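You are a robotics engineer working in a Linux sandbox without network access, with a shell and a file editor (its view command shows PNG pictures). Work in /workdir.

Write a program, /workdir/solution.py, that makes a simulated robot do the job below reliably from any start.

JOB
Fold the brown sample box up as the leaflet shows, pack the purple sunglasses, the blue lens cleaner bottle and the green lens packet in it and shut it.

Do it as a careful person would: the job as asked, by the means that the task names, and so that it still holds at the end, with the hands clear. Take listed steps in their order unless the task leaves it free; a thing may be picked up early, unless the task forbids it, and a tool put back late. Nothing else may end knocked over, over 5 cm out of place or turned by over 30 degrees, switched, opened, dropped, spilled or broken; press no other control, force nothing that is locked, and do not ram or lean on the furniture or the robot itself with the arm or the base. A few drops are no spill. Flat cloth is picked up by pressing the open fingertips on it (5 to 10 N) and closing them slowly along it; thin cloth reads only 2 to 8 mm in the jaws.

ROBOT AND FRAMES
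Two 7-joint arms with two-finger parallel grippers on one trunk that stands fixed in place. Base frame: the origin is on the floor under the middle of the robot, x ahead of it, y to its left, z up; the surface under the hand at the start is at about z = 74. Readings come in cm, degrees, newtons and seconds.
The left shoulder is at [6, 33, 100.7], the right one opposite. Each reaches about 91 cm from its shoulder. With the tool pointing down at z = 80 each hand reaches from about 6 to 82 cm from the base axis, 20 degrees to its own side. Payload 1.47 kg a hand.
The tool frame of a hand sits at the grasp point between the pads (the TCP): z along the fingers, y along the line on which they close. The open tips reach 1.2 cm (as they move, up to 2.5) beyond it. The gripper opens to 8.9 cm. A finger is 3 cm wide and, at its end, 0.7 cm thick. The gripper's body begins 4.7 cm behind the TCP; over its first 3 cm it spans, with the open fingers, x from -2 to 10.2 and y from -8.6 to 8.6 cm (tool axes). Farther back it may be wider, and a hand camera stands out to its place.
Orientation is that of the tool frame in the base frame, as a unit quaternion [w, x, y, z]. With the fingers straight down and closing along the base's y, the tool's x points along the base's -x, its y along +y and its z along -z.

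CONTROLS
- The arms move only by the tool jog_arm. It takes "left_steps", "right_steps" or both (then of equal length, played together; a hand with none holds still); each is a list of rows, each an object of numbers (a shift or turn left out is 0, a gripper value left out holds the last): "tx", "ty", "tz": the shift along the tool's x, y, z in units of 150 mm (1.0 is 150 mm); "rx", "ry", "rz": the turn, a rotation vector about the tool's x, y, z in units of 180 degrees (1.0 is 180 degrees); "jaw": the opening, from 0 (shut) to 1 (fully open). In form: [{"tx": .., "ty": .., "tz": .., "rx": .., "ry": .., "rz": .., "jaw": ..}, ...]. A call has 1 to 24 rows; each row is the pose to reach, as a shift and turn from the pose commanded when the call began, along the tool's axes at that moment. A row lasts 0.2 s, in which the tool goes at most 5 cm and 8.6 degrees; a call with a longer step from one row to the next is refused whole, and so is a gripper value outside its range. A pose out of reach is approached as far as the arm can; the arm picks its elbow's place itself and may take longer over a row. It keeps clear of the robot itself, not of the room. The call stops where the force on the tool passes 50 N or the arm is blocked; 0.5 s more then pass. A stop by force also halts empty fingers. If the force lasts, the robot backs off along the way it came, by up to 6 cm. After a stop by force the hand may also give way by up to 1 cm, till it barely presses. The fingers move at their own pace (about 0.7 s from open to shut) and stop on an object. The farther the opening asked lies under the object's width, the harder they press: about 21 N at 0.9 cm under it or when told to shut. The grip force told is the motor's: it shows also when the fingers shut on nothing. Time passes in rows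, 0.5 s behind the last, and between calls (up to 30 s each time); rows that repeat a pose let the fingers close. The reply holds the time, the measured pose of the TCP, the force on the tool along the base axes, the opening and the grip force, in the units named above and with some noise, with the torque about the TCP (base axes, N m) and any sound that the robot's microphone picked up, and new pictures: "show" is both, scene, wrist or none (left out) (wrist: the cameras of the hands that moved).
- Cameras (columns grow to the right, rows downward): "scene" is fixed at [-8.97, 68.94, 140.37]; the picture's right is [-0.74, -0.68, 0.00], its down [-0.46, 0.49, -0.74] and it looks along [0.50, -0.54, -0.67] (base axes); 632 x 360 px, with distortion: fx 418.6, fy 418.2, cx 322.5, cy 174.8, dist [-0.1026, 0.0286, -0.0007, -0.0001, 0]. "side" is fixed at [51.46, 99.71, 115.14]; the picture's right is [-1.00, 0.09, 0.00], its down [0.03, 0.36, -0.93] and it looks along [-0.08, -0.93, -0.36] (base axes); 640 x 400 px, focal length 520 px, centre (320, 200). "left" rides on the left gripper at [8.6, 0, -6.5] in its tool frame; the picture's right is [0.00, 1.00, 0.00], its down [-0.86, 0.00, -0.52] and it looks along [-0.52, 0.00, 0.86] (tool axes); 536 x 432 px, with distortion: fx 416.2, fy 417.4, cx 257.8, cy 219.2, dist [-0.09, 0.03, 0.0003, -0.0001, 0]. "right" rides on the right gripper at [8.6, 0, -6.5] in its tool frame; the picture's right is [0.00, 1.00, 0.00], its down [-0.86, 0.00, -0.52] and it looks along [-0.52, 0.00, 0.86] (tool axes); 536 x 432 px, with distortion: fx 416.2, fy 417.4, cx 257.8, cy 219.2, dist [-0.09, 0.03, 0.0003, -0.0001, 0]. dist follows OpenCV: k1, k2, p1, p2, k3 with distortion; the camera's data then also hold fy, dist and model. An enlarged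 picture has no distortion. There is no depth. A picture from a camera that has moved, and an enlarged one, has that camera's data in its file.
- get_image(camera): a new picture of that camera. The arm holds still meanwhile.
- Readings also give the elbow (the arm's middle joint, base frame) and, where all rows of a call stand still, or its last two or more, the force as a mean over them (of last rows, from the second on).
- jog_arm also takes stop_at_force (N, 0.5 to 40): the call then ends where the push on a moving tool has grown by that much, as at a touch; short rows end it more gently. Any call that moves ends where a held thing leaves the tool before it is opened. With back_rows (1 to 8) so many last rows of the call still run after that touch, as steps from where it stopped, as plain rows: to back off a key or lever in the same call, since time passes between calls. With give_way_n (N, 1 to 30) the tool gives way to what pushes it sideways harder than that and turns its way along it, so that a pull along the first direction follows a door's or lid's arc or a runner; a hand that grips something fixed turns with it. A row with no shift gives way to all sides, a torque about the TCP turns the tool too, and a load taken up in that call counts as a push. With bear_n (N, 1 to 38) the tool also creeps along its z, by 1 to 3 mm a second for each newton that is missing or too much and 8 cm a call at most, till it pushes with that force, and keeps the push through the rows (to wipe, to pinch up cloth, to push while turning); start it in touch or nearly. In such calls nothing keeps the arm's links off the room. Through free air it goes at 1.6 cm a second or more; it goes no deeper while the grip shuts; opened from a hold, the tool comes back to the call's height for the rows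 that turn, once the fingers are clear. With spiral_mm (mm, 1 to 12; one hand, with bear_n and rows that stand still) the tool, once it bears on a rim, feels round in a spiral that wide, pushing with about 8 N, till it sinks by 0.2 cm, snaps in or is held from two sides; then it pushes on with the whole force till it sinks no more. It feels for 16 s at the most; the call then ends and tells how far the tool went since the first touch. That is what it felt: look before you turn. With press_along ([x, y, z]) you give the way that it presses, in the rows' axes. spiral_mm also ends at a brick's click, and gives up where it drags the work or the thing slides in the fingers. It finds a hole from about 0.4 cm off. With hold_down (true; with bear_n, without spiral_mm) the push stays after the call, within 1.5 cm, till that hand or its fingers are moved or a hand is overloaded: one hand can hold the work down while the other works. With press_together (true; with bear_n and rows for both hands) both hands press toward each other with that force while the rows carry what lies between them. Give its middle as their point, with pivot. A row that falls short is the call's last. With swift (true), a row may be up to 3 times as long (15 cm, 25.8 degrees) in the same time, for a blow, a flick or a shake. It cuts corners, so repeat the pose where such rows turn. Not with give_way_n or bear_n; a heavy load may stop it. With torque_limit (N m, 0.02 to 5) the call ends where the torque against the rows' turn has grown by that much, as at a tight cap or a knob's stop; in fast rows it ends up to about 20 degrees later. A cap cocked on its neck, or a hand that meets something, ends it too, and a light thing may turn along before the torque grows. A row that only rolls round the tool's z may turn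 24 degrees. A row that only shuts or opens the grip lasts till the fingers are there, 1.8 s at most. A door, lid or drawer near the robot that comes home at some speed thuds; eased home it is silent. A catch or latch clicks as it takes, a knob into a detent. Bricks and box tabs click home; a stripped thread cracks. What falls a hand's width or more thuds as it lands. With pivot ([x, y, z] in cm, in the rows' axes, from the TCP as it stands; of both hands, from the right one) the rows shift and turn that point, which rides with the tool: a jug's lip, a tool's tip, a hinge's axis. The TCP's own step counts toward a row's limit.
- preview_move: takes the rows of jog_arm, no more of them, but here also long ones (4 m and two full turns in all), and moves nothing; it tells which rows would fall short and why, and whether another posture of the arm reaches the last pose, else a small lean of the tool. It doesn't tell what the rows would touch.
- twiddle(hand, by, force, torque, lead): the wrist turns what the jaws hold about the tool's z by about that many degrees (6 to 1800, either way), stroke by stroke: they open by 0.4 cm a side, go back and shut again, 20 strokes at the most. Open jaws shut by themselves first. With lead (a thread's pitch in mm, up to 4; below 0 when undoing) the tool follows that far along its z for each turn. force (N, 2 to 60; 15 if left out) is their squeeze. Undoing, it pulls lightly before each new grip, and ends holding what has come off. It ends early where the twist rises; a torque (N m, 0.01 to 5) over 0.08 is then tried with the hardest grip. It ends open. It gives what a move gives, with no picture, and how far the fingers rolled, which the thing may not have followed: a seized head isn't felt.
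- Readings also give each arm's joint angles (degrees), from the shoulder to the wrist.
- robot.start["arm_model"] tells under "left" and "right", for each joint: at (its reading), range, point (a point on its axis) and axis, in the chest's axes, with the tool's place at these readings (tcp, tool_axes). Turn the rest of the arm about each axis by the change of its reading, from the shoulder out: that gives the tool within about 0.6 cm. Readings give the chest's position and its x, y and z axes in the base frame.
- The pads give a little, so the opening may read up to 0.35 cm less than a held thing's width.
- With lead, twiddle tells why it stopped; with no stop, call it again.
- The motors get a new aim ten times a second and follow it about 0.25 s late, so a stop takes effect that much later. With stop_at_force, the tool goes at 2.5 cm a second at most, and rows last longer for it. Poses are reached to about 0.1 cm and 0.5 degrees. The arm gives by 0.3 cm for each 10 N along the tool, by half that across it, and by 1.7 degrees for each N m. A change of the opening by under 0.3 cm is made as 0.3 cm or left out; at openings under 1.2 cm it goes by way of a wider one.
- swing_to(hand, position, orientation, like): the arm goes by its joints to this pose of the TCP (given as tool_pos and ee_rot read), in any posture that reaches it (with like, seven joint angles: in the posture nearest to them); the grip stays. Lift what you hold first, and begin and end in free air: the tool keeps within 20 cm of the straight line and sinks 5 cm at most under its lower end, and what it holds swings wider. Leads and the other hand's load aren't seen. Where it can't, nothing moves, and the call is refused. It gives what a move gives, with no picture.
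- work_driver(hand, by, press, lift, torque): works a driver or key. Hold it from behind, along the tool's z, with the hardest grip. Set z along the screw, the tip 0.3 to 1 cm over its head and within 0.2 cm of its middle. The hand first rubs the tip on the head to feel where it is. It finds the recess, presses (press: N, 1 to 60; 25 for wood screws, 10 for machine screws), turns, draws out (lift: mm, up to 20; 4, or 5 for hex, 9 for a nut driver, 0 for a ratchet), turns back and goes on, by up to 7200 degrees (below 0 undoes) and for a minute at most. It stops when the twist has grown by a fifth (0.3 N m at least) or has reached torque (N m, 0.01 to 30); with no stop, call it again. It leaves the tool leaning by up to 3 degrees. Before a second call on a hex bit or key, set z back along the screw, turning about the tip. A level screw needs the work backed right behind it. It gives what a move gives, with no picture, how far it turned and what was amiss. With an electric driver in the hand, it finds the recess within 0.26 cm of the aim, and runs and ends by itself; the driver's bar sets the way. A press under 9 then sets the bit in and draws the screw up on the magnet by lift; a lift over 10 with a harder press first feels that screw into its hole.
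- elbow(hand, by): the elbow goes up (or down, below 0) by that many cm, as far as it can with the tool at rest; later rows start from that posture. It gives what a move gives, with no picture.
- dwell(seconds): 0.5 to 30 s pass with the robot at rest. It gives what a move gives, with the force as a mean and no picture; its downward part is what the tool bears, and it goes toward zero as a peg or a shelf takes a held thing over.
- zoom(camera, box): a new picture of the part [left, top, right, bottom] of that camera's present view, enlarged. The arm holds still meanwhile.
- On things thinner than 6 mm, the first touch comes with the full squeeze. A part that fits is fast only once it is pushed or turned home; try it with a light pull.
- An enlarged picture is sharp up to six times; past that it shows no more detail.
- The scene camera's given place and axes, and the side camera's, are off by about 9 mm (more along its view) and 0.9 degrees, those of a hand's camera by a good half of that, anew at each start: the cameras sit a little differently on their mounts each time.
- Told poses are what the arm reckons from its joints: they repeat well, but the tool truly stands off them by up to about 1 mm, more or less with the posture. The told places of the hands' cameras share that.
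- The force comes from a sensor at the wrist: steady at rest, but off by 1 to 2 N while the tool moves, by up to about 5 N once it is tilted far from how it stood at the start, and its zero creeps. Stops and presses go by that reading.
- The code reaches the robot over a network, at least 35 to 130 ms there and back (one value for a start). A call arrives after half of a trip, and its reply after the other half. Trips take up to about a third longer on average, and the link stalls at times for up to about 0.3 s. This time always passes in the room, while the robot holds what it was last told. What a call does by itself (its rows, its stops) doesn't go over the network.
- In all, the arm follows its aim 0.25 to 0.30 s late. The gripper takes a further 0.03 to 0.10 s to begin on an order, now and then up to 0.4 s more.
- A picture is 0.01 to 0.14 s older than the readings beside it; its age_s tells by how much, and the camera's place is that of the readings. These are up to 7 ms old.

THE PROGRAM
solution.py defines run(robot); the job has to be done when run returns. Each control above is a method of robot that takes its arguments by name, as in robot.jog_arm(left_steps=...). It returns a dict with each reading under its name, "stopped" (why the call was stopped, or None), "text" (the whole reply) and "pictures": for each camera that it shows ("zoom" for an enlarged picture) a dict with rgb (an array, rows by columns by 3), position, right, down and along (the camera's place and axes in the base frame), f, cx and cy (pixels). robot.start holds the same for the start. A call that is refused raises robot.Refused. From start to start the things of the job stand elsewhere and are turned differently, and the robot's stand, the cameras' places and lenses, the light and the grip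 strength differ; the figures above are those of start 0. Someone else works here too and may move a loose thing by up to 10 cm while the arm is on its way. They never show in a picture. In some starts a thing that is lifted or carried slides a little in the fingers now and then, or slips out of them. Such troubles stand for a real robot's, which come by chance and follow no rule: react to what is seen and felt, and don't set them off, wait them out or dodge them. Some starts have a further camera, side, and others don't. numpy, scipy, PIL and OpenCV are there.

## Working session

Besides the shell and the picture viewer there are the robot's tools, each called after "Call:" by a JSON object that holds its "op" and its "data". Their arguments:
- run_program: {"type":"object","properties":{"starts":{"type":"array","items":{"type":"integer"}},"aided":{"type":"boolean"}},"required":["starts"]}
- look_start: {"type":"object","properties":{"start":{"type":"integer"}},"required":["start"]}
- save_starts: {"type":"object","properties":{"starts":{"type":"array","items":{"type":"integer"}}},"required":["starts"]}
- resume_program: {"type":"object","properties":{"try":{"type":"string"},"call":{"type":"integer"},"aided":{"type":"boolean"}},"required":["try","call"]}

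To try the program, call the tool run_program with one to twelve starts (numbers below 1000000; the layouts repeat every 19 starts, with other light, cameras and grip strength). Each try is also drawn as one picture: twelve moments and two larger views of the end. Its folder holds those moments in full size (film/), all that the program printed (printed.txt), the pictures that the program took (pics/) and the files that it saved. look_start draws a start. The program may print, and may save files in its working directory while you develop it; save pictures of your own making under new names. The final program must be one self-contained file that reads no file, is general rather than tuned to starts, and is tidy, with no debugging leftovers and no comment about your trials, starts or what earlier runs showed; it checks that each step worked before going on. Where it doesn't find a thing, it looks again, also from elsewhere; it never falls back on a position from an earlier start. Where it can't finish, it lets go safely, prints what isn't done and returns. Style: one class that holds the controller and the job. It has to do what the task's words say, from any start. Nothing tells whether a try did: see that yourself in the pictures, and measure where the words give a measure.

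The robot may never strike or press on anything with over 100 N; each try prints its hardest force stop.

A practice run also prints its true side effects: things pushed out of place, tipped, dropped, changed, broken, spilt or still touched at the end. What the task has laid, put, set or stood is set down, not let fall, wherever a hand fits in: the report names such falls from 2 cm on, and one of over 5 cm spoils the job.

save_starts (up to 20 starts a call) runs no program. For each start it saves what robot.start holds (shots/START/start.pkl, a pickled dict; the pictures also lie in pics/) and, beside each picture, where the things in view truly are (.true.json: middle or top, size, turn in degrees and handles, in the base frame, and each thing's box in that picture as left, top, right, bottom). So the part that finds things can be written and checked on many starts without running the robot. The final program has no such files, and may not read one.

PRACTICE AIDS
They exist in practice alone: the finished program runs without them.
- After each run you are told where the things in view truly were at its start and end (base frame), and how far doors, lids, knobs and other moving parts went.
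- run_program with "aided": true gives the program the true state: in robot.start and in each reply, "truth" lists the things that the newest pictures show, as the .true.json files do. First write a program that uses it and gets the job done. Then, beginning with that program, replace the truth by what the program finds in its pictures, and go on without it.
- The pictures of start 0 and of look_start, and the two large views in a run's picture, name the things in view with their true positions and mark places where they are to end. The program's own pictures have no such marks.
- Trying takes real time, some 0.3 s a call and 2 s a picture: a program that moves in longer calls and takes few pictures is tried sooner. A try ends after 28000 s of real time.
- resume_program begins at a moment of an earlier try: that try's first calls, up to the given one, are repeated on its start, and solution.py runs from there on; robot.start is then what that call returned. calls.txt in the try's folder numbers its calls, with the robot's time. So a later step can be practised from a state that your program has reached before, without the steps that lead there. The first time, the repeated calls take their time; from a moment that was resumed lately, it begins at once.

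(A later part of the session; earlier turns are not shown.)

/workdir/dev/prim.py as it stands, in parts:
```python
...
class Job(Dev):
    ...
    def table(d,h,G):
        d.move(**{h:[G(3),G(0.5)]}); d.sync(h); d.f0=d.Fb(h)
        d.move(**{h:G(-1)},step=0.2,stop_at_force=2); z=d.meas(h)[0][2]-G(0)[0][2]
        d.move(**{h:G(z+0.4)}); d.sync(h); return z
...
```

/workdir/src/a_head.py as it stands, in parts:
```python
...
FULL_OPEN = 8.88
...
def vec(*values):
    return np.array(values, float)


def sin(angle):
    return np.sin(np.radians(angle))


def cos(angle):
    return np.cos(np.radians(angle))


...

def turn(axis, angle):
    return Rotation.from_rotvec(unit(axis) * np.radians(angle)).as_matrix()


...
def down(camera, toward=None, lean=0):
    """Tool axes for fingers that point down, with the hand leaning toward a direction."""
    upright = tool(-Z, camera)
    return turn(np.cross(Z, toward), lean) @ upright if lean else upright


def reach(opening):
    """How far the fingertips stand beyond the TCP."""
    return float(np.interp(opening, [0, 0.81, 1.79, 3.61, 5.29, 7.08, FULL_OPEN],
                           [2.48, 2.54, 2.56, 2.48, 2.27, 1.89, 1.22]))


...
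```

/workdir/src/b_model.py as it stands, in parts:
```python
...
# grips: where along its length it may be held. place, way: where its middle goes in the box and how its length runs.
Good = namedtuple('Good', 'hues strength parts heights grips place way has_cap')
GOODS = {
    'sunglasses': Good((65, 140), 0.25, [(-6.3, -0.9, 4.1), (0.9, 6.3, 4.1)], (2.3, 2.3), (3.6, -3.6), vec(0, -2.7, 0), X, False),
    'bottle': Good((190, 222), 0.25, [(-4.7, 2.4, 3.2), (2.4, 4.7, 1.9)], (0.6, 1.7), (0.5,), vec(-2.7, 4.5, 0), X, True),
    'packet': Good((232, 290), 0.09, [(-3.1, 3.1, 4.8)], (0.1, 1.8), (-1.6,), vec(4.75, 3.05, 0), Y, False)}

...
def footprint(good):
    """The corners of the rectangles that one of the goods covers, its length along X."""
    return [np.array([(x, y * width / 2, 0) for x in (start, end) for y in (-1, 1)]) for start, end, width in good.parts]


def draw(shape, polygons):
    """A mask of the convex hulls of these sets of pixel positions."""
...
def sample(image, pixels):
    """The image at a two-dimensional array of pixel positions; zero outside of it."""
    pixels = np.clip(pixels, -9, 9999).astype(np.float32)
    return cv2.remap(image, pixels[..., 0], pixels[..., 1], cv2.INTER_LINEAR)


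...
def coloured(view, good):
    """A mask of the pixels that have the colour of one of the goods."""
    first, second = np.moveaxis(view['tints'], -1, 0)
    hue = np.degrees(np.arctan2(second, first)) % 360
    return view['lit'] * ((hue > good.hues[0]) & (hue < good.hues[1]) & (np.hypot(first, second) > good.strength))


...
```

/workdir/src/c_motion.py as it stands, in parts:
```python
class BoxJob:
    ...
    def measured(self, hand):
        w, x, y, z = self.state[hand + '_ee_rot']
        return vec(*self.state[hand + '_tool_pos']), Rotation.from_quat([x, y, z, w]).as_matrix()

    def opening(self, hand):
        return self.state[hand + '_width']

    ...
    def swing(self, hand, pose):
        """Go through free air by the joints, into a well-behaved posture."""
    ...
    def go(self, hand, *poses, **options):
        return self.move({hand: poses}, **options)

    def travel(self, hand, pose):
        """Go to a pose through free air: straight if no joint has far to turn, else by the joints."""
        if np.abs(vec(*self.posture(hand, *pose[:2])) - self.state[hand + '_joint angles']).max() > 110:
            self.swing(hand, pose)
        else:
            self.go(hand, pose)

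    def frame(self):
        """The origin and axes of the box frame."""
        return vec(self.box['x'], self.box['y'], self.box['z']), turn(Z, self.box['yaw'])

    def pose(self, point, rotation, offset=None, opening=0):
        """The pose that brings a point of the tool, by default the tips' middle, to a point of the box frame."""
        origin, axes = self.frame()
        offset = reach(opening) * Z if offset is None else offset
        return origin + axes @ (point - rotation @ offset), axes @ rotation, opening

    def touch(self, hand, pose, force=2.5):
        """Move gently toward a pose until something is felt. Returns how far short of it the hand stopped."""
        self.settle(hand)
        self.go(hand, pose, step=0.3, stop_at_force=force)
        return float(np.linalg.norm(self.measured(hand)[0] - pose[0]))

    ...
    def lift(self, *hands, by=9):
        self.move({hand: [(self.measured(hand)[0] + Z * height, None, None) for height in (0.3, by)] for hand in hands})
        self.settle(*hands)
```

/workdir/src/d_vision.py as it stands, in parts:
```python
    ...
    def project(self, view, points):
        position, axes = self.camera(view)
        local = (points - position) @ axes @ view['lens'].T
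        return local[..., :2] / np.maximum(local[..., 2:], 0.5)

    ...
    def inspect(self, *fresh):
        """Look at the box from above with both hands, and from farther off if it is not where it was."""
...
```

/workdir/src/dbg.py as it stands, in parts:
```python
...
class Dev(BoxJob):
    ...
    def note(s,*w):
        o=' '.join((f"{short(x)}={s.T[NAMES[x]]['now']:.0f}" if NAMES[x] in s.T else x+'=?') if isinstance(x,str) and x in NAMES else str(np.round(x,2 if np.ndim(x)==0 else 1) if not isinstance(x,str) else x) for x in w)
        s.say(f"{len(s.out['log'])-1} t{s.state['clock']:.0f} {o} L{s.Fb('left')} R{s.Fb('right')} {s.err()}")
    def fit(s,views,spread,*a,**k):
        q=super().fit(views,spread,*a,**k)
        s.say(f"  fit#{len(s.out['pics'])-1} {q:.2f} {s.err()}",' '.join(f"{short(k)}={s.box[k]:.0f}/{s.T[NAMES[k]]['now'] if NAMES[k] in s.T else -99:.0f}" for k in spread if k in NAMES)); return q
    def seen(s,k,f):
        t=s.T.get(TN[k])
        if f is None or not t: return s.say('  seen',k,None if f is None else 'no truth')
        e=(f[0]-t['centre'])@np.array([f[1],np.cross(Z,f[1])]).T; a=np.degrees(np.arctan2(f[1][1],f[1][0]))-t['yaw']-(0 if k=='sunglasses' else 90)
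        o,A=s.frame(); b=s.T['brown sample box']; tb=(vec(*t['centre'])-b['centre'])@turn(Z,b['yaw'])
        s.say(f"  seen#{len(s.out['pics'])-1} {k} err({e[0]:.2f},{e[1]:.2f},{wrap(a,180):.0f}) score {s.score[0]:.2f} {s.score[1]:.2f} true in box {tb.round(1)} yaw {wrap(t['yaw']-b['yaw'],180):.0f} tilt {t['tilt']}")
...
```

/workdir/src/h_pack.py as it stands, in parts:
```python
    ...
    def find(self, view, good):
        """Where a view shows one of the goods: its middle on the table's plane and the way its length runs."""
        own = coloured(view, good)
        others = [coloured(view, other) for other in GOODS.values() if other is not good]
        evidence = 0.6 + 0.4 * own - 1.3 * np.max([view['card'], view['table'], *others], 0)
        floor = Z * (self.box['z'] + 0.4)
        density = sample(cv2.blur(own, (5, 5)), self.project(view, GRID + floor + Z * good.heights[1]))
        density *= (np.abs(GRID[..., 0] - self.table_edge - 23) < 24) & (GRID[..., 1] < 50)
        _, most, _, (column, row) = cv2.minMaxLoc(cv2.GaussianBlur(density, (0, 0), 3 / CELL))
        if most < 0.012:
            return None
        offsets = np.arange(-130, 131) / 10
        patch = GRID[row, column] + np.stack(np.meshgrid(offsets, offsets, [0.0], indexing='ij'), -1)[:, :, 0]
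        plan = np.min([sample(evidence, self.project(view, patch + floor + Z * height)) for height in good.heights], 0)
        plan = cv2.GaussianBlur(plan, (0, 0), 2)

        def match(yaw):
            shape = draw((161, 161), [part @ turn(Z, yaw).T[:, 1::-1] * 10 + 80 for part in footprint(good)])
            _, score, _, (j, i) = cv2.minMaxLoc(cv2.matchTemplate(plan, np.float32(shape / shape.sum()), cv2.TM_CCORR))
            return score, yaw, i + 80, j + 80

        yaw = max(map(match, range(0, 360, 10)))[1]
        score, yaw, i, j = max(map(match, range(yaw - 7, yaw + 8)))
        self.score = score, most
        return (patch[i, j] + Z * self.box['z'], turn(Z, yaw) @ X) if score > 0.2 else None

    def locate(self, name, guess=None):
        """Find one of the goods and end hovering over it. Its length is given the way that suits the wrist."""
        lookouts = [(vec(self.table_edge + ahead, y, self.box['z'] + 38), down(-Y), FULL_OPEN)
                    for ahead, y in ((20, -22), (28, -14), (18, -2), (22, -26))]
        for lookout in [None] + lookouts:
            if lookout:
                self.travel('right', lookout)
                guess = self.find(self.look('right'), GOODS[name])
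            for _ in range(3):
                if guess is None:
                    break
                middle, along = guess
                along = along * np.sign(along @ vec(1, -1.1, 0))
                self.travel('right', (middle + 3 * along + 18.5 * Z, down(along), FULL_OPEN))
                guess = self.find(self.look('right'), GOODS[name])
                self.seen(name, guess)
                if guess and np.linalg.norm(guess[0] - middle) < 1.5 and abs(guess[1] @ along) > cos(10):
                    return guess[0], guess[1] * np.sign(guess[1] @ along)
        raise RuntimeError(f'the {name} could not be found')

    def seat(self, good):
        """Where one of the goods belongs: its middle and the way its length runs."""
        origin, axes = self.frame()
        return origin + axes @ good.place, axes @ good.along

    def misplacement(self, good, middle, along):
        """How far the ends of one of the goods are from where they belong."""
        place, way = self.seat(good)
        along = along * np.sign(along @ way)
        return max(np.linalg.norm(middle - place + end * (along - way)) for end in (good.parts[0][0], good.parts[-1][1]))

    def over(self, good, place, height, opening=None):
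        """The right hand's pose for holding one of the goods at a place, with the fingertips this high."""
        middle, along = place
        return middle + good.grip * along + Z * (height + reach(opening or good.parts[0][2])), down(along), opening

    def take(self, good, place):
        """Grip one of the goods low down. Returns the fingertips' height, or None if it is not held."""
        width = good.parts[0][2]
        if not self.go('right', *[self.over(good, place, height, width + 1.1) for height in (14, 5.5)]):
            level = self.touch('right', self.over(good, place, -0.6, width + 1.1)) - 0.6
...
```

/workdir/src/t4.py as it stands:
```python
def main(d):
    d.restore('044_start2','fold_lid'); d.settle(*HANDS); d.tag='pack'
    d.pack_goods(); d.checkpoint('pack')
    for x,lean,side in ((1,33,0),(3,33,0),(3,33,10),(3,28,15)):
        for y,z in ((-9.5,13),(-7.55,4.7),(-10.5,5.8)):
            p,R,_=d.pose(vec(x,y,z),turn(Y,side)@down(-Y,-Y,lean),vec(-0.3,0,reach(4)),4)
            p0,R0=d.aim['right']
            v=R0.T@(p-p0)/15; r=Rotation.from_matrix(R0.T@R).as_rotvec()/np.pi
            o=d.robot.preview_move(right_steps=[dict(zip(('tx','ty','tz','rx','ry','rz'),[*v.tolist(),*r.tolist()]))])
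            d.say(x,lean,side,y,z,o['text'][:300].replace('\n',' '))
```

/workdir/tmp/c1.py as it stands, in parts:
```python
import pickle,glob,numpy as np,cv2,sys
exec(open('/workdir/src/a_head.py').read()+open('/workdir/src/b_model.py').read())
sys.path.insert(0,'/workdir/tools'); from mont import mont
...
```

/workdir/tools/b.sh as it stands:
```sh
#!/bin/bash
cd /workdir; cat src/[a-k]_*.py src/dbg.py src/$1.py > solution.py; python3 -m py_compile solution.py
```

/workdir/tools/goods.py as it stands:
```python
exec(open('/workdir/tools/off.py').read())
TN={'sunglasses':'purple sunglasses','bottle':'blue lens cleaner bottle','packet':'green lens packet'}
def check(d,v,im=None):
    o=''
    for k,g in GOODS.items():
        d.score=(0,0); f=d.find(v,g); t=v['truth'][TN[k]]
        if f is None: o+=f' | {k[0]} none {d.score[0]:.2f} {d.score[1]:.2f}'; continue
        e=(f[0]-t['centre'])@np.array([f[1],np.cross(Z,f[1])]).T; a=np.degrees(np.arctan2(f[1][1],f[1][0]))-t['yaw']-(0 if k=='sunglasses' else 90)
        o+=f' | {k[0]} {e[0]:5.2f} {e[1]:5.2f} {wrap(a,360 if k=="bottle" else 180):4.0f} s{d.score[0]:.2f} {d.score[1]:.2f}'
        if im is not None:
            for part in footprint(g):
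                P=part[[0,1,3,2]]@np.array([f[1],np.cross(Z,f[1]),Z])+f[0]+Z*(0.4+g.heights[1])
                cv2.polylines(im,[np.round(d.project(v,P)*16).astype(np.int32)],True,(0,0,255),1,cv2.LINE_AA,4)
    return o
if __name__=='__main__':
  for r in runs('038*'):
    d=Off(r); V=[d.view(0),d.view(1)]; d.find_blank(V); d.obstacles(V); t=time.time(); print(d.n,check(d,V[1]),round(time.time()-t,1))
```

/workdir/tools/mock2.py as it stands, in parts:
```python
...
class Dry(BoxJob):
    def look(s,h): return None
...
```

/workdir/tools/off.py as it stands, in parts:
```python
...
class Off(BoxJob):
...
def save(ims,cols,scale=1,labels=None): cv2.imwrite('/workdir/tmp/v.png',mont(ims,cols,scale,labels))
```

```bash
cd /workdir && python3 - <<'E'
p='/workdir/src/b_model.py'; s=open(p).read()
s=s.replace("[(-6.3, -0.9, 4.1), (0.9, 6.3, 4.1)], (2.3, 2.3)","[(-6.6, -0.8, 4.1), (0.8, 6.6, 4.1)], (2, 2)").replace("(0.6, 1.7), (0.5,)","(0.6, 2), (0.5,)").replace("(0.1, 1.8), (-1.6,)","(0.3, 1.8), (-1.6,)")
open(p,'w').write(s)
p='/workdir/src/a_head.py'; s=open(p).read()
s=s.replace('''def turn(axis''','''def azimuth(direction):
    return float(np.degrees(np.arctan2(direction[1], direction[0])))


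def turn(axis''')
open(p,'w').write(s)
p='/workdir/src/h_pack.py'; s=open(p).read()
s=s[:s.index("    def locate")]+'''    def locate(self, name, guess=None):
        """Find one of the goods and end hovering over it. Returns its middle, its direction and the last view."""
        good = GOODS[name]
        for lookout in (None, (45, -22), (54, -14), (42, -4), (50, -25)):
            if lookout:
                self.swing('right', (vec(*lookout, self.box['z'] + 41), down(-Y), FULL_OPEN))
                guess = self.find(self.look('right'), good)
            for _ in range(3):
                if guess is None:
                    break
                middle, along = guess
                camera = along * np.sign(along @ vec(cos(35), -sin(35), 0))
                self.swing('right', (middle + 3.5 * camera + 19 * Z, down(camera), FULL_OPEN))
                view = self.look('right')
                guess = self.find(view, good)
                self.seen(name, guess)
                if guess and np.linalg.norm(guess[0] - middle) < 1.5 and abs(guess[1] @ camera) > cos(10):
                    return guess[0], guess[1] * (1 if good.has_cap else np.sign(guess[1] @ camera)), view
        raise RuntimeError(f'the {name} could not be found')

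    def seat(self, good):
        """Where one of the goods belongs: its middle and its direction."""
        origin, axes = self.frame()
        return origin + axes @ good.place, axes @ good.way

    def misplacement(self, good, middle, along):
        """How far the ends of one of the goods are from where they belong."""
        place, way = self.seat(good)
        return max(np.linalg.norm(middle - place + end * (along - way)) for end in (good.parts[0][0], good.parts[-1][1]))

    def plan_grip(self, good, middle, along, view):
        """The hand's places, each (x, y, azimuth of its camera), for taking one of the goods and for leaving it."""
        def room(grip):
            across = np.cross(Z, along) * (good.parts[0][2] / 2 + 1.3)
            points = [[middle + (grip + step) * along + side * across + 1.5 * Z for step in np.linspace(-1.5, 1.5, 7)]
                      for side in (-1.15, -1, 1, 1.15)]
            return sample(view['card'] + view['table'], self.project(view, np.array(points))).mean()

        grip, sign = max(good.grips, key=room), np.sign(along @ self.aim['right'][1][:, 0])
        return [vec(*(point + grip * direction)[:2], azimuth(sign * direction)) for point, direction in ((middle, along), self.seat(good))]

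    def over(self, good, place, height, opening=None):
        """The right hand's pose at a place, with the fingertips this high over the table."""
        height += self.box['z'] + reach(opening or good.parts[0][2])
        return vec(*place[:2], height), down(turn(Z, place[2]) @ X), opening

    def take(self, good, place):
        """Grip one of the goods low down. Returns the fingertips' height, or None if it is not held."""
        width = good.parts[0][2]
        if not self.go('right', *[self.over(good, place, height, width + 1.1) for height in (14, 5.5)]):
            level = self.touch('right', self.over(good, place, -0.6, width + 1.1)) - 0.6
            if level < 1.1:
                self.go('right', self.over(good, place, level + 0.3))
                self.go('right', (None, None, 0))
                self.note('gripped', level, self.opening('right'), self.state['right_grasp_force'])
                if abs(self.opening('right') - width) < 0.9:
                    return level + 0.3
        self.note('not taken')
        return None

    def set_down(self, good, place, level):
        """Lower what is held until it rests. Returns whether that was at about the expected level."""
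        short = self.touch('right', self.over(good, place, level - 1))
        self.note('set down', short - 1, self.opening('right'))
        return short < 2.3

    def carry(self, good, start, end, level):
        """Carry what is held round the lid and over the side wall, and set it down; back again if it does not fit."""
        onward = self.frame()[1] @ Y
        beside = start + onward * ((end - start) @ onward) + Z * (end - start)
        route = [self.over(good, place, 7.5) for place in (*np.linspace(start, beside, 3), end)]
        if self.go('right', self.over(good, start, level + 0.5), *route, step=3, carrying=True):
            return
        self.note('carried', self.opening('right'))
        if self.opening('right') > 1 and not self.set_down(good, end, level - 0.2):
            if not self.go('right', *route[::-1], step=3, carrying=True):
                self.set_down(good, start, level)

    def watch_box(self):
        """With the left hand out of the way, make sure that the box stands where it is thought to."""
        def stand_off():
            self.travel('left', self.pose(vec(-25, 2, 26), down(-X), opening=FULL_OPEN))

        before = dict(self.box)
        stand_off()
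        if self.fit([self.look('left')], dict(x=0.3, y=0.3, yaw=0.6), (8, 4)) < 0.7:
            self.box = before
            self.inspect()
            stand_off()

    def pack(self, name, packed=False):
        """Bring one of the goods to its place in the box. Returns whether it had to be moved."""
        good = GOODS[name]
        for attempt in range(7):
            self.watch_box()
            middle, along, view = self.locate(name, self.seat(good) if packed or attempt else None)
            self.note('misplaced', self.misplacement(good, middle, along))
            if self.misplacement(good, middle, along) < 0.6 + 0.07 * attempt + 0.2 * packed:
                return attempt > 0
            start, end = self.plan_grip(good, middle, along, view)
            level = self.take(good, start)
            if level is not None:
                self.carry(good, start, end, level)
            self.go('right', (None, None, good.parts[0][2] + 0.8))
            self.lift('right', by=self.box['z'] + 19 - self.measured('right')[0][2])
        raise RuntimeError(f'the {name} could not be put into the box')

    def pack_goods(self):
        for name in GOODS:
            self.pack(name)
        for _ in range(3):
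            if not any([self.pack(name, packed=True) for name in GOODS]):
                return
        raise RuntimeError('the goods do not lie side by side in the box')

'''
open(p,'w').write(s)
E
sed -i 's/    d.pack_goods(); d.checkpoint(.pack.)/    try: d.pack_goods(); d.checkpoint("pack")\n    except RuntimeError as e: d.say(e)\n    d.inspect()/' src/t4.py; cat src/t4.py; tools/b.sh t4
```

```text
def main(d):
    d.restore('044_start2','fold_lid'); d.settle(*HANDS); d.tag='pack'
    try: d.pack_goods(); d.checkpoint("pack")
    except RuntimeError as e: d.say(e)
    d.inspect()
    for x,lean,side in ((1,33,0),(3,33,0),(3,33,10),(3,28,15)):
        for y,z in ((-9.5,13),(-7.55,4.7),(-10.5,5.8)):
            p,R,_=d.pose(vec(x,y,z),turn(Y,side)@down(-Y,-Y,lean),vec(-0.3,0,reach(4)),4)
            p0,R0=d.aim['right']
            v=R0.T@(p-p0)/15; r=Rotation.from_matrix(R0.T@R).as_rotvec()/np.pi
            o=d.robot.preview_move(right_steps=[dict(zip(('tx','ty','tz','rx','ry','rz'),[*v.tolist(),*r.tolist()]))])
            d.say(x,lean,side,y,z,o['text'][:300].replace('\n',' '))
```

Call:
{"op": "resume_program", "data": {"try": "044_start2", "call": 243, "aided": true}}

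```text
start 2: the program ran to its end; ended at 702 s after 122 calls; force stops 0; side effects: none; picture: runs/046_start2/film.png
truly, at the start (base frame, cm): brown sample box middle [40.7, 22.7, 74.1], turned -87.0 degrees; purple sunglasses middle [40.6, -3.6, 76.3], turned 30.0 degrees; brown sample box inside top [40.8, 22.7, 74.3], turned -87.0 degrees; blue lens cleaner bottle middle [40.7, -13.1, 75.6], turned 33.0 degrees; green lens packet middle [48.2, -9.0, 75.4], turned 24.0 degrees; goods tray middle [42.9, -7.9, 74.5], turned 29.0 degrees; purple sunglasses inner arm middle [39.8, -2.9, 75.2], turned to -0.0 degrees (shut 0.0, open 86.0); purple sunglasses outer arm middle [40.3, -2.6, 74.8], turned to 0.6 degrees (shut 0.0, open 86.0); brown sample box right side middle [41.2, 11.3, 74.1], turned to 0.0 degrees (shut 90.0, open 0.0); brown sample box back wall middle [50.3, 23.1, 74.1], turned to -0.0 degrees (shut 90.0, open 0.0); brown sample box right back ear middle [50.8, 11.7, 74.1], turned to 0.0 degrees (shut 90.0, open 0.0); brown sample box front wall middle [31.0, 22.2, 74.1], turned to -0.0 degrees (shut 90.0, open 0.0); brown sample box right front ear middle [31.2, 10.8, 74.1], turned to -0.0 degrees (shut 90.0, open 0.0); brown sample box wall top middle [28.4, 22.1, 74.1], turned to -0.0 degrees (shut 90.0, open 0.0); brown sample box left side middle [40.2, 34.1, 74.1], turned to 0.0 degrees (shut 90.0, open 0.0); brown sample box inner wall middle [25.9, 22.0, 74.1], turned to 0.0 degrees (shut 90.0, open 0.0)
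truly, at the end (base frame, cm): brown sample box middle [37.6, 15.5, 74.1], turned -79.0 degrees; purple sunglasses middle [35.0, 15.5, 76.1], turned -81.0 degrees; brown sample box inside top [37.8, 15.5, 74.3], turned -79.0 degrees; blue lens cleaner bottle middle [42.2, 19.3, 75.4], turned -170.0 degrees; green lens packet middle [48.2, -8.9, 75.4], turned 24.0 degrees; brown sample box left lid wing middle [52.3, 26.8, 81.6], turned to 100.8 degrees (shut 90.0, open 0.0); brown sample box right lid wing middle [55.5, 10.4, 81.6], turned to 100.0 degrees (shut 90.0, open 0.0); brown sample box right side middle [39.4, 6.5, 76.4], turned to 90.0 degrees (shut 90.0, open 0.0); brown sample box right back ear middle [45.7, 10.3, 76.4], turned to 93.4 degrees (shut 90.0, open 0.0); brown sample box left side middle [35.9, 24.4, 76.4], turned to 90.6 degrees (shut 90.0, open 0.0); brown sample box left back ear middle [43.3, 23.3, 76.4], turned to 91.1 degrees (shut 90.0, open 0.0); brown sample box lid middle [54.5, 18.7, 80.0], turned to -0.4 degrees (shut 90.0, open 0.0); brown sample box lid flap middle [60.6, 19.9, 85.4], turned to 49.5 degrees (shut 90.0, open 0.0); brown sample box wall top middle [30.7, 14.1, 78.7], turned to 90.4 degrees (shut 90.0, open 0.0); brown sample box back wall middle [46.8, 17.2, 75.3], turned to 31.3 degrees (shut 90.0, open 0.0); goods tray middle [43.0, -7.8, 74.5], turned 29.0 degrees
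truly, parts that move: purple sunglasses inner arm turns from 0 (shut) to 86 (open) degrees: -0 at the start, -0 to -0 on the way, -0 at the end; purple sunglasses outer arm turns from 0 (shut) to 86 (open) degrees: 0.6 at the start, 0.3 to 0.9 on the way, 0.7 at the end; brown sample box right side turns from 90 (shut) to 0 (open) degrees: 0 at the start, 0 to 90 on the way, 90 at the end; brown sample box back wall turns from 90 (shut) to 0 (open) degrees: -0 at the start, -0 to 39.2 on the way, 31.3 at the end; brown sample box right back ear turns from 90 (shut) to 0 (open) degrees: 0 at the start, 0 to 93.5 on the way, 93.4 at the end; brown sample box front wall turns from 90 (shut) to 0 (open) degrees: -0 at the start, -0 to 89.4 on the way, 89.4 at the end; brown sample box right front ear turns from 90 (shut) to 0 (open) degrees: -0 at the start, -0 to 89.6 on the way, 89.6 at the end; brown sample box wall top turns from 90 (shut) to 0 (open) degrees: -0 at the start, -0 to 90.5 on the way, 90.4 at the end
```

```bash
cd /workdir && cat runs/046_start2/log.txt | cut -c1-260
```

```text
  fit#0 0.99 e(-0.05,0.05,-0.3) 
  seen#2 sunglasses err(-0.29,-0.30,0) score 0.50 0.12 true in box [23.6  1.3  2.2] yaw -60 tilt 1
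6 t512 misplaced 33.2 L[0 0 0] R[0 0 0] e(-0.05,0.05,-0.3)
10 t520 gripped 0.51 4.13 27.8 L[0 0 0] R[0 0 0] e(-0.05,0.05,-0.3)
12 t527 carried 4.13 L[0 0 0] R[0 0 0] e(-0.05,0.05,-0.3)
14 t533 set down -0.0 4.13 L[0 0 1] R[0 0 1] e(-0.05,0.05,-0.3)
  fit#3 1.00 e(0.00,0.04,-0.3) 
  seen#4 sunglasses err(0.10,0.00,-1) score 0.49 0.12 true in box [-0.3 -2.7  2. ] yaw 1 tilt 1
21 t538 misplaced 0.15 L[0 0 0] R[0 0 0] e(0.00,0.04,-0.3)
  fit#5 0.99 e(0.02,0.04,-0.4) 
  seen#7 bottle err(0.17,-0.11,0) score 0.55 0.17 true in box [33.1  1.6  1.5] yaw -57 tilt 0
27 t543 misplaced 44.26 L[0 0 0] R[0 0 0] e(0.02,0.04,-0.4)
31 t552 gripped 0.5 3.2 27.9 L[0 0 1] R[0 0 0] e(0.02,0.04,-0.4)
33 t560 carried 3.2 L[0 0 0] R[0 0 0] e(0.02,0.04,-0.4)
34 t566 set down 0.33 3.2 L[0 0 0] R[0 0 1] e(0.02,0.04,-0.4)
  fit#8 0.99 e(0.02,0.05,-0.4) 
  seen#9 bottle err(-1.10,-0.02,-1) score 0.63 0.17 true in box [-2.8  4.6  1.3] yaw -90 tilt 0
41 t575 misplaced 1.19 L[0 0 0] R[0 0 0] e(0.02,0.05,-0.4)
43 t578 not taken L[0 0 0] R[0 0 0] e(0.02,0.05,-0.4)
  fit#10 1.00 e(0.03,0.07,-0.3) 
  seen#11 bottle err(-1.00,-0.02,-1) score 0.63 0.17 true in box [-2.9  4.6  1.3] yaw -90 tilt 0
50 t585 misplaced 1.16 L[0 0 1] R[0 0 0] e(0.03,0.07,-0.3)
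52 t588 not taken L[0 0 1] R[0 0 0] e(0.03,0.07,-0.3)
  fit#12 1.00 e(0.03,0.09,-0.3) 
  seen#13 bottle err(-0.90,-0.02,-1) score 0.62 0.17 true in box [-2.9  4.6  1.3] yaw -90 tilt 0
59 t594 misplaced 1.04 L[0 0 1] R[0 0 0] e(0.03,0.09,-0.3)
63 t607 gripped 0.34 3.49 28.1 L[0 0 0] R[0 0 3] e(0.43,0.29,-2.3)
64 t609 carried 3.49 L[0 0 0] R[ 0  0 -1] e(0.53,1.49,-3.3)
65 t615 set down 0.28 3.49 L[0 0 0] R[0 0 0] e(0.33,1.39,-3.3)
  fit#14 0.99 e(-0.01,0.10,0.0) 
  seen#15 bottle err(-0.90,-0.00,-0) score 0.63 0.16 true in box [-2.9  5.   1.3] yaw 87 tilt 0
72 t621 misplaced 1.28 L[0 0 0] R[0 0 0] e(-0.01,0.10,0.0)
76 t635 gripped 0.67 3.49 27.3 L[0 0 0] R[0 0 0] e(0.09,0.20,0.0)
77 t637 carried 3.49 L[0 0 0] R[ 0  0 -1] e(0.39,1.50,-3.0)
78 t642 set down 0.13 3.49 L[0 0 0] R[0 0 0] e(0.29,1.50,-3.0)
  fit#16 0.82 e(-0.02,0.39,0.7) 
  seen#17 bottle err(-1.00,-0.03,0) score 0.63 0.17 true in box [-3.   5.   1.3] yaw 88 tilt 0
85 t648 misplaced 1.15 L[0 0 0] R[0 0 0] e(-0.02,0.39,0.7)
89 t661 gripped 0.59 3.49 27.3 L[0 0 0] R[0 0 0] e(0.08,0.39,-0.3)
90 t663 carried 3.49 L[0 0 0] R[ 0  0 -1] e(0.48,1.39,-2.3)
91 t668 set down 0.22 3.49 L[0 0 0] R[1 0 0] e(0.48,1.29,-2.3)
  fit#18 0.79 e(-0.01,0.22,0.5) 
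  seen#19 bottle err(-0.91,0.03,-0) score 0.63 0.18 true in box [-2.8  5.1  1.3] yaw 89 tilt 0
98 t674 misplaced 1.1 L[0 0 1] R[0 0 0] e(-0.01,0.22,0.5)
102 t687 gripped 0.65 3.49 27.6 L[0 0 0] R[0 0 0] e(0.09,0.32,-0.5)
103 t689 carried 3.49 L[0 0 0] R[ 0  0 -1] e(0.59,1.32,-1.5)
104 t694 set down 0.18 3.49 L[0 0 0] R[0 0 0] e(0.49,1.12,-1.5)
the bottle could not be put into the box
  fit#21 0.99 e(0.03,0.02,0.0) back=30/31 lid=1/-0 flap=50/50 lw=101/101 lbe=92/91 rw=100/100 rbe=93/93
1 33 0 -9.5 13 right hand would fall short: row 1 (row 1: the arm would meet the robot's body; short by 5.8 cm and 25.0 degrees; another posture of the arm reaches the last pose)
1 33 0 -7.55 4.7 right hand would fall short: row 1 (row 1: the arm would meet the robot's body; short by 5.9 cm and 22.0 degrees; another posture of the arm reaches the last pose)
1 33 0 -10.5 5.8 right hand would fall short: row 1 (row 1: the arm would meet the robot's body; short by 7.0 cm and 25.0 degrees; another posture of the arm reaches the last pose)
3 33 0 -9.5 13 right hand would fall short: row 1 (row 1: the arm would meet the robot's body; short by 4.7 cm and 21.0 degrees; another posture of the arm reaches the last pose)
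3 33 0 -7.55 4.7 right hand would fall short: row 1 (row 1: the arm would meet the robot's body; short by 5.2 cm and 19.0 degrees; another posture of the arm reaches the last pose)
3 33 0 -10.5 5.8 right hand would fall short: row 1 (row 1: the arm would meet the robot's body; short by 6.0 cm and 22.0 degrees; another posture of the arm reaches the last pose)
3 33 10 -9.5 13 right hand would fall short: row 1 (row 1: the arm would meet the robot's body; short by 3.2 cm and 15.0 degrees; another posture of the arm reaches the last pose)
3 33 10 -7.55 4.7 right hand would fall short: row 1 (row 1: the arm would meet the robot's body; short by 2.8 cm and 11.0 degrees; another posture of the arm reaches the last pose)
3 33 10 -10.5 5.8 right hand would fall short: row 1 (row 1: the arm would meet the robot's body; short by 3.7 cm and 14.0 degrees; another posture of the arm reaches the last pose)
3 28 15 -9.5 13 right hand would fall short: row 1 (row 1: joint 7 at its end (1 is at the shoulder); short by 2.3 cm and 11.0 degrees; another posture of the arm reaches the last pose)
3 28 15 -7.55 4.7 right hand would fall short: row 1 (row 1: the arm would meet the robot's body; short by 0.8 cm and 3.0 degrees; another posture of the arm reaches the last pose)
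3 28 15 -10.5 5.8 right hand would fall short: row 1 (row 1: joint 7 at its end (1 is at the shoulder); short by 2.0 cm and 8.0 degrees; another posture of the arm reaches the last pose)
```

```bash
cd /workdir && cat > tmp/g3.py <<'E'
__name__='x'; exec(open('/workdir/tools/goods.py').read())
d=Off('/workdir/runs/046_start2'); cp=pickle.loads(pickle.load(open('/workdir/runs/044_start2/out.pkl','rb'))['cp']['fold_lid'][1]); 
for k in ('mount','table_tint','table_edge','box'): setattr(d,k,cp[k])
ims=[]
for i in (7,9):
    v=d.view(i); im=np.clip(v['rgb'],0,255).astype(np.uint8)[:,:,::-1].copy(); print(check(d,v,im)); ims.append(im)
    m=np.zeros_like(im); m[...,2]=v['card']*255; m[...,1]=v['table']*160; m[...,0]=coloured(v,GOODS['bottle'])*255; m[v['lit']==0]=90; ims.append(m)
save(ims,2,1.3)
E
python3 tmp/g3.py
```

```text
 | s none 0.00 0.00 | b  0.17 -0.11    0 s0.55 0.17 | p -0.12  0.26   -4 s0.67 0.24
 | s  0.10  0.20   -0 s0.48 0.13 | b -1.10 -0.02   -1 s0.63 0.17 | p none 0.00 0.00
```

View /workdir/tmp/v.png

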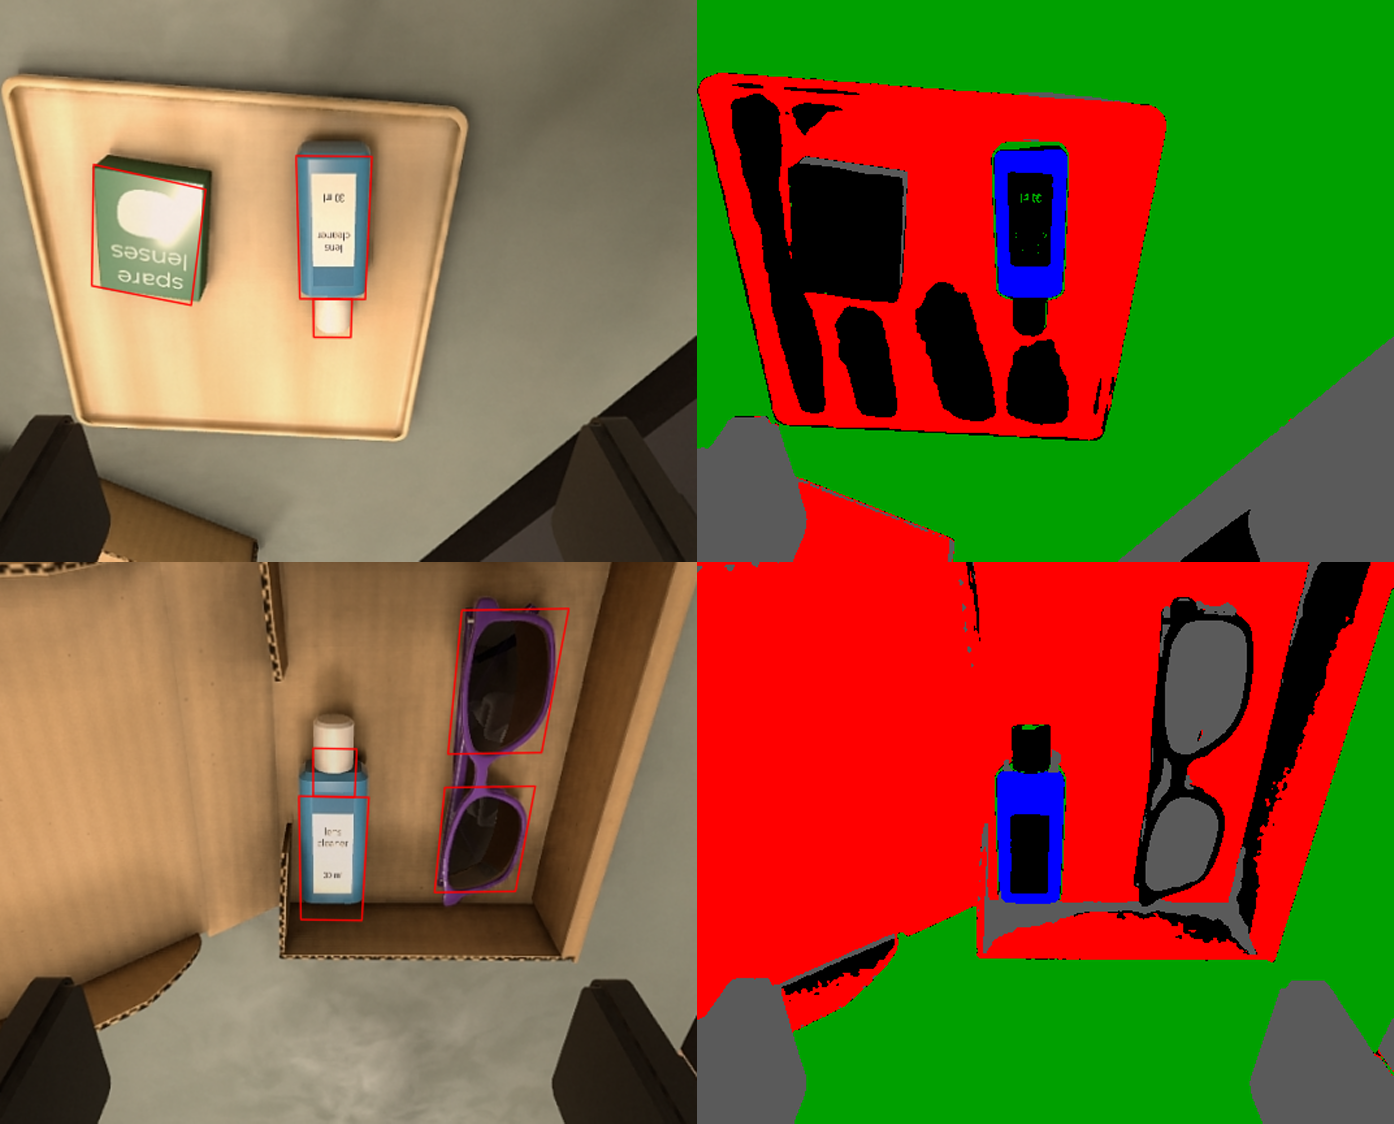

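```bash
cd /workdir && python3 - <<'E'
p='/workdir/src/h_pack.py'; s=open(p).read()
a=s.index("        others = [coloured"); b=s.index("        floor = Z")
s=s[:a]+'''        plain = np.linalg.norm(view['tints'], axis=2) < (0.45 if good.dark else 0.25)
        filling = plain * (1 - view['lit'] if good.dark else view['lit'] * (1 - view['table']))
        evidence = np.maximum(own, 0.65 * filling) - 0.3
'''+s[b:]
s=s.replace("""            shape = draw((161, 161), [part @ turn(Z, yaw).T[:, 1::-1] * 10 + 80 for part in footprint(good)])
""","""            shape = sum(draw((161, 161), [part @ turn(Z, yaw).T[:, 1::-1] * 10 + 80]) for part in footprint(good))
""")
s=s.replace("if score > 0.2 else","if score > 0.12 else")
open(p,'w').write(s)
p='/workdir/src/b_model.py'; s=open(p).read()
s=s.replace("'hues strength parts","'hues strength dark parts").replace("0.25, [(-6.6","0.25, True, [(-6.6").replace("0.25, [(-4.7, 2.4, 3.2), ","0.25, False, [(-4.7, 2.4, 3.2), (0.8, 2.4, 3.2), ").replace("0.09, [","0.09, False, [")
open(p,'w').write(s)
E
cat > tmp/g2.py <<'E'
__name__='x'; exec(open('/workdir/tools/goods.py').read())
cp=pickle.loads(pickle.load(open('/workdir/runs/044_start2/out.pkl','rb'))['cp']['fold_lid'][1]); 
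for run,ids in (('045',(1,2,4,8,13,18,20,23,25,27,45,47,49,51,54)),('046',(2,4,7,9,11,13,15,19))):
  d=Off(f'/workdir/runs/{run}_start2')
  for k in ('mount','table_tint','table_edge','box'): setattr(d,k,cp[k])
  for i in ids: print(i,check(d,d.view(i)).replace('none 0.00 0.00','-'))
E
python3 tmp/g2.py; python3 tools/goods.py
```

```text
1  | s  0.05  0.09    1 s0.12 0.14 | b -0.11 -0.17    0 s0.41 0.18 | p -0.27  0.58    2 s0.49 0.31
2  | s -0.29 -0.30    0 s0.30 0.13 | b -0.19 -0.11    0 s0.31 0.22 | p -0.13 -0.04    3 s0.49 0.33
4  | s none 0.05 0.12 | b - | p -
8  | s none 0.09 0.13 | b - | p -
13  | s none 0.05 0.12 | b - | p -
18  | s - | b -0.05 -0.08    0 s0.39 0.17 | p -0.62  0.33   -4 s0.39 0.24
20  | s none 0.10 0.13 | b -0.10 -0.00    0 s0.38 0.18 | p -
23  | s - | b - | p -0.31  0.04    2 s0.41 0.27
25  | s none 0.08 0.13 | b  0.00 -0.10   -1 s0.34 0.21 | p -
27  | s - | b - | p -0.31  0.05    1 s0.46 0.30
45  | s none 0.09 0.13 | b  0.00  0.00   -1 s0.32 0.21 | p  0.20 -0.20    0 s0.32 0.31
47  | s none 0.03 0.12 | b -0.10  0.00   -1 s0.30 0.18 | p  0.00 -0.20    0 s0.33 0.30
49  | s none 0.11 0.13 | b -0.10  0.00   -1 s0.38 0.19 | p  0.00 -0.10    0 s0.40 0.19
51  | s none 0.08 0.13 | b -0.10 -0.00    0 s0.39 0.19 | p  0.10 -0.10    0 s0.40 0.19
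54  | s none 0.11 0.13 | b -0.20 -0.00    0 s0.39 0.18 | p  0.00 -0.10    0 s0.40 0.19
2  | s -0.29 -0.30    0 s0.29 0.12 | b -0.19 -0.11    0 s0.30 0.22 | p -0.13 -0.04    3 s0.49 0.33
4  | s none 0.02 0.12 | b - | p -
7  | s - | b -0.05 -0.08    0 s0.39 0.17 | p -0.53  0.30   -4 s0.39 0.24
9  | s none -0.00 0.13 | b -0.50 -0.00    0 s0.39 0.17 | p -
11  | s none 0.01 0.14 | b -0.40 -0.00    0 s0.40 0.17 | p -
13  | s none 0.05 0.15 | b -0.50 -0.00    0 s0.40 0.17 | p -
15  | s none 0.02 0.14 | b -0.40 -0.00    0 s0.39 0.16 | p -
19  | s none 0.08 0.14 | b -0.51 -0.03    0 s0.39 0.18 | p -
0  | s -0.08  0.42   -0 s0.31 0.14 | b -0.26 -0.18   -2 s0.43 0.17 | p  0.13  0.04   -2 s0.30 0.16 0.4
1  | s  0.45  0.49    1 s0.23 0.14 | b -0.08 -0.29   -2 s0.35 0.18 | p -0.04 -0.40   -3 s0.31 0.09 0.4
2  | s none 0.10 0.15 | b -0.05 -0.08    0 s0.40 0.19 | p -0.36  0.18    3 s0.28 0.13 0.4
3  | s -0.15  0.33   -1 s0.32 0.16 | b  0.37  0.35    0 s0.33 0.18 | p -0.50 -0.53   -0 s0.26 0.03 0.4
4  | s -0.35 -0.28    0 s0.23 0.13 | b -0.10 -0.40    0 s0.41 0.17 | p -0.01 -0.32    1 s0.30 0.11 0.4
5  | s -0.13 -0.34   -0 s0.19 0.16 | b -0.02  0.22   -1 s0.39 0.18 | p -0.09 -0.21   -1 s0.47 0.28 0.4
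6  | s  0.01  0.22    1 s0.16 0.13 | b -0.79  0.14    0 s0.38 0.18 | p -0.63  0.13    2 s0.36 0.18 0.4
7  | s  0.19 -0.46    0 s0.19 0.14 | b  0.41 -0.01   -2 s0.35 0.17 | p  0.51 -0.51    2 s0.48 0.31 0.4
8  | s  0.27  0.24    1 s0.31 0.15 | b -0.41  0.06    1 s0.36 0.17 | p  0.36  0.20    1 s0.25 0.11 0.4
9  | s  0.53 -0.24    1 s0.31 0.14 | b  0.10  0.41    0 s0.37 0.18 | p -0.23 -0.20    0 s0.47 0.32 0.4
10  | s -0.59  0.55   -0 s0.20 0.13 | b -0.46 -0.97    1 s0.35 0.18 | p -0.02  1.36   -2 s0.41 0.31 0.4
11  | s -0.12 -0.98   -0 s0.27 0.17 | b -0.78  0.22   -1 s0.41 0.17 | p  0.67 -0.08    2 s0.50 0.30 0.4
```

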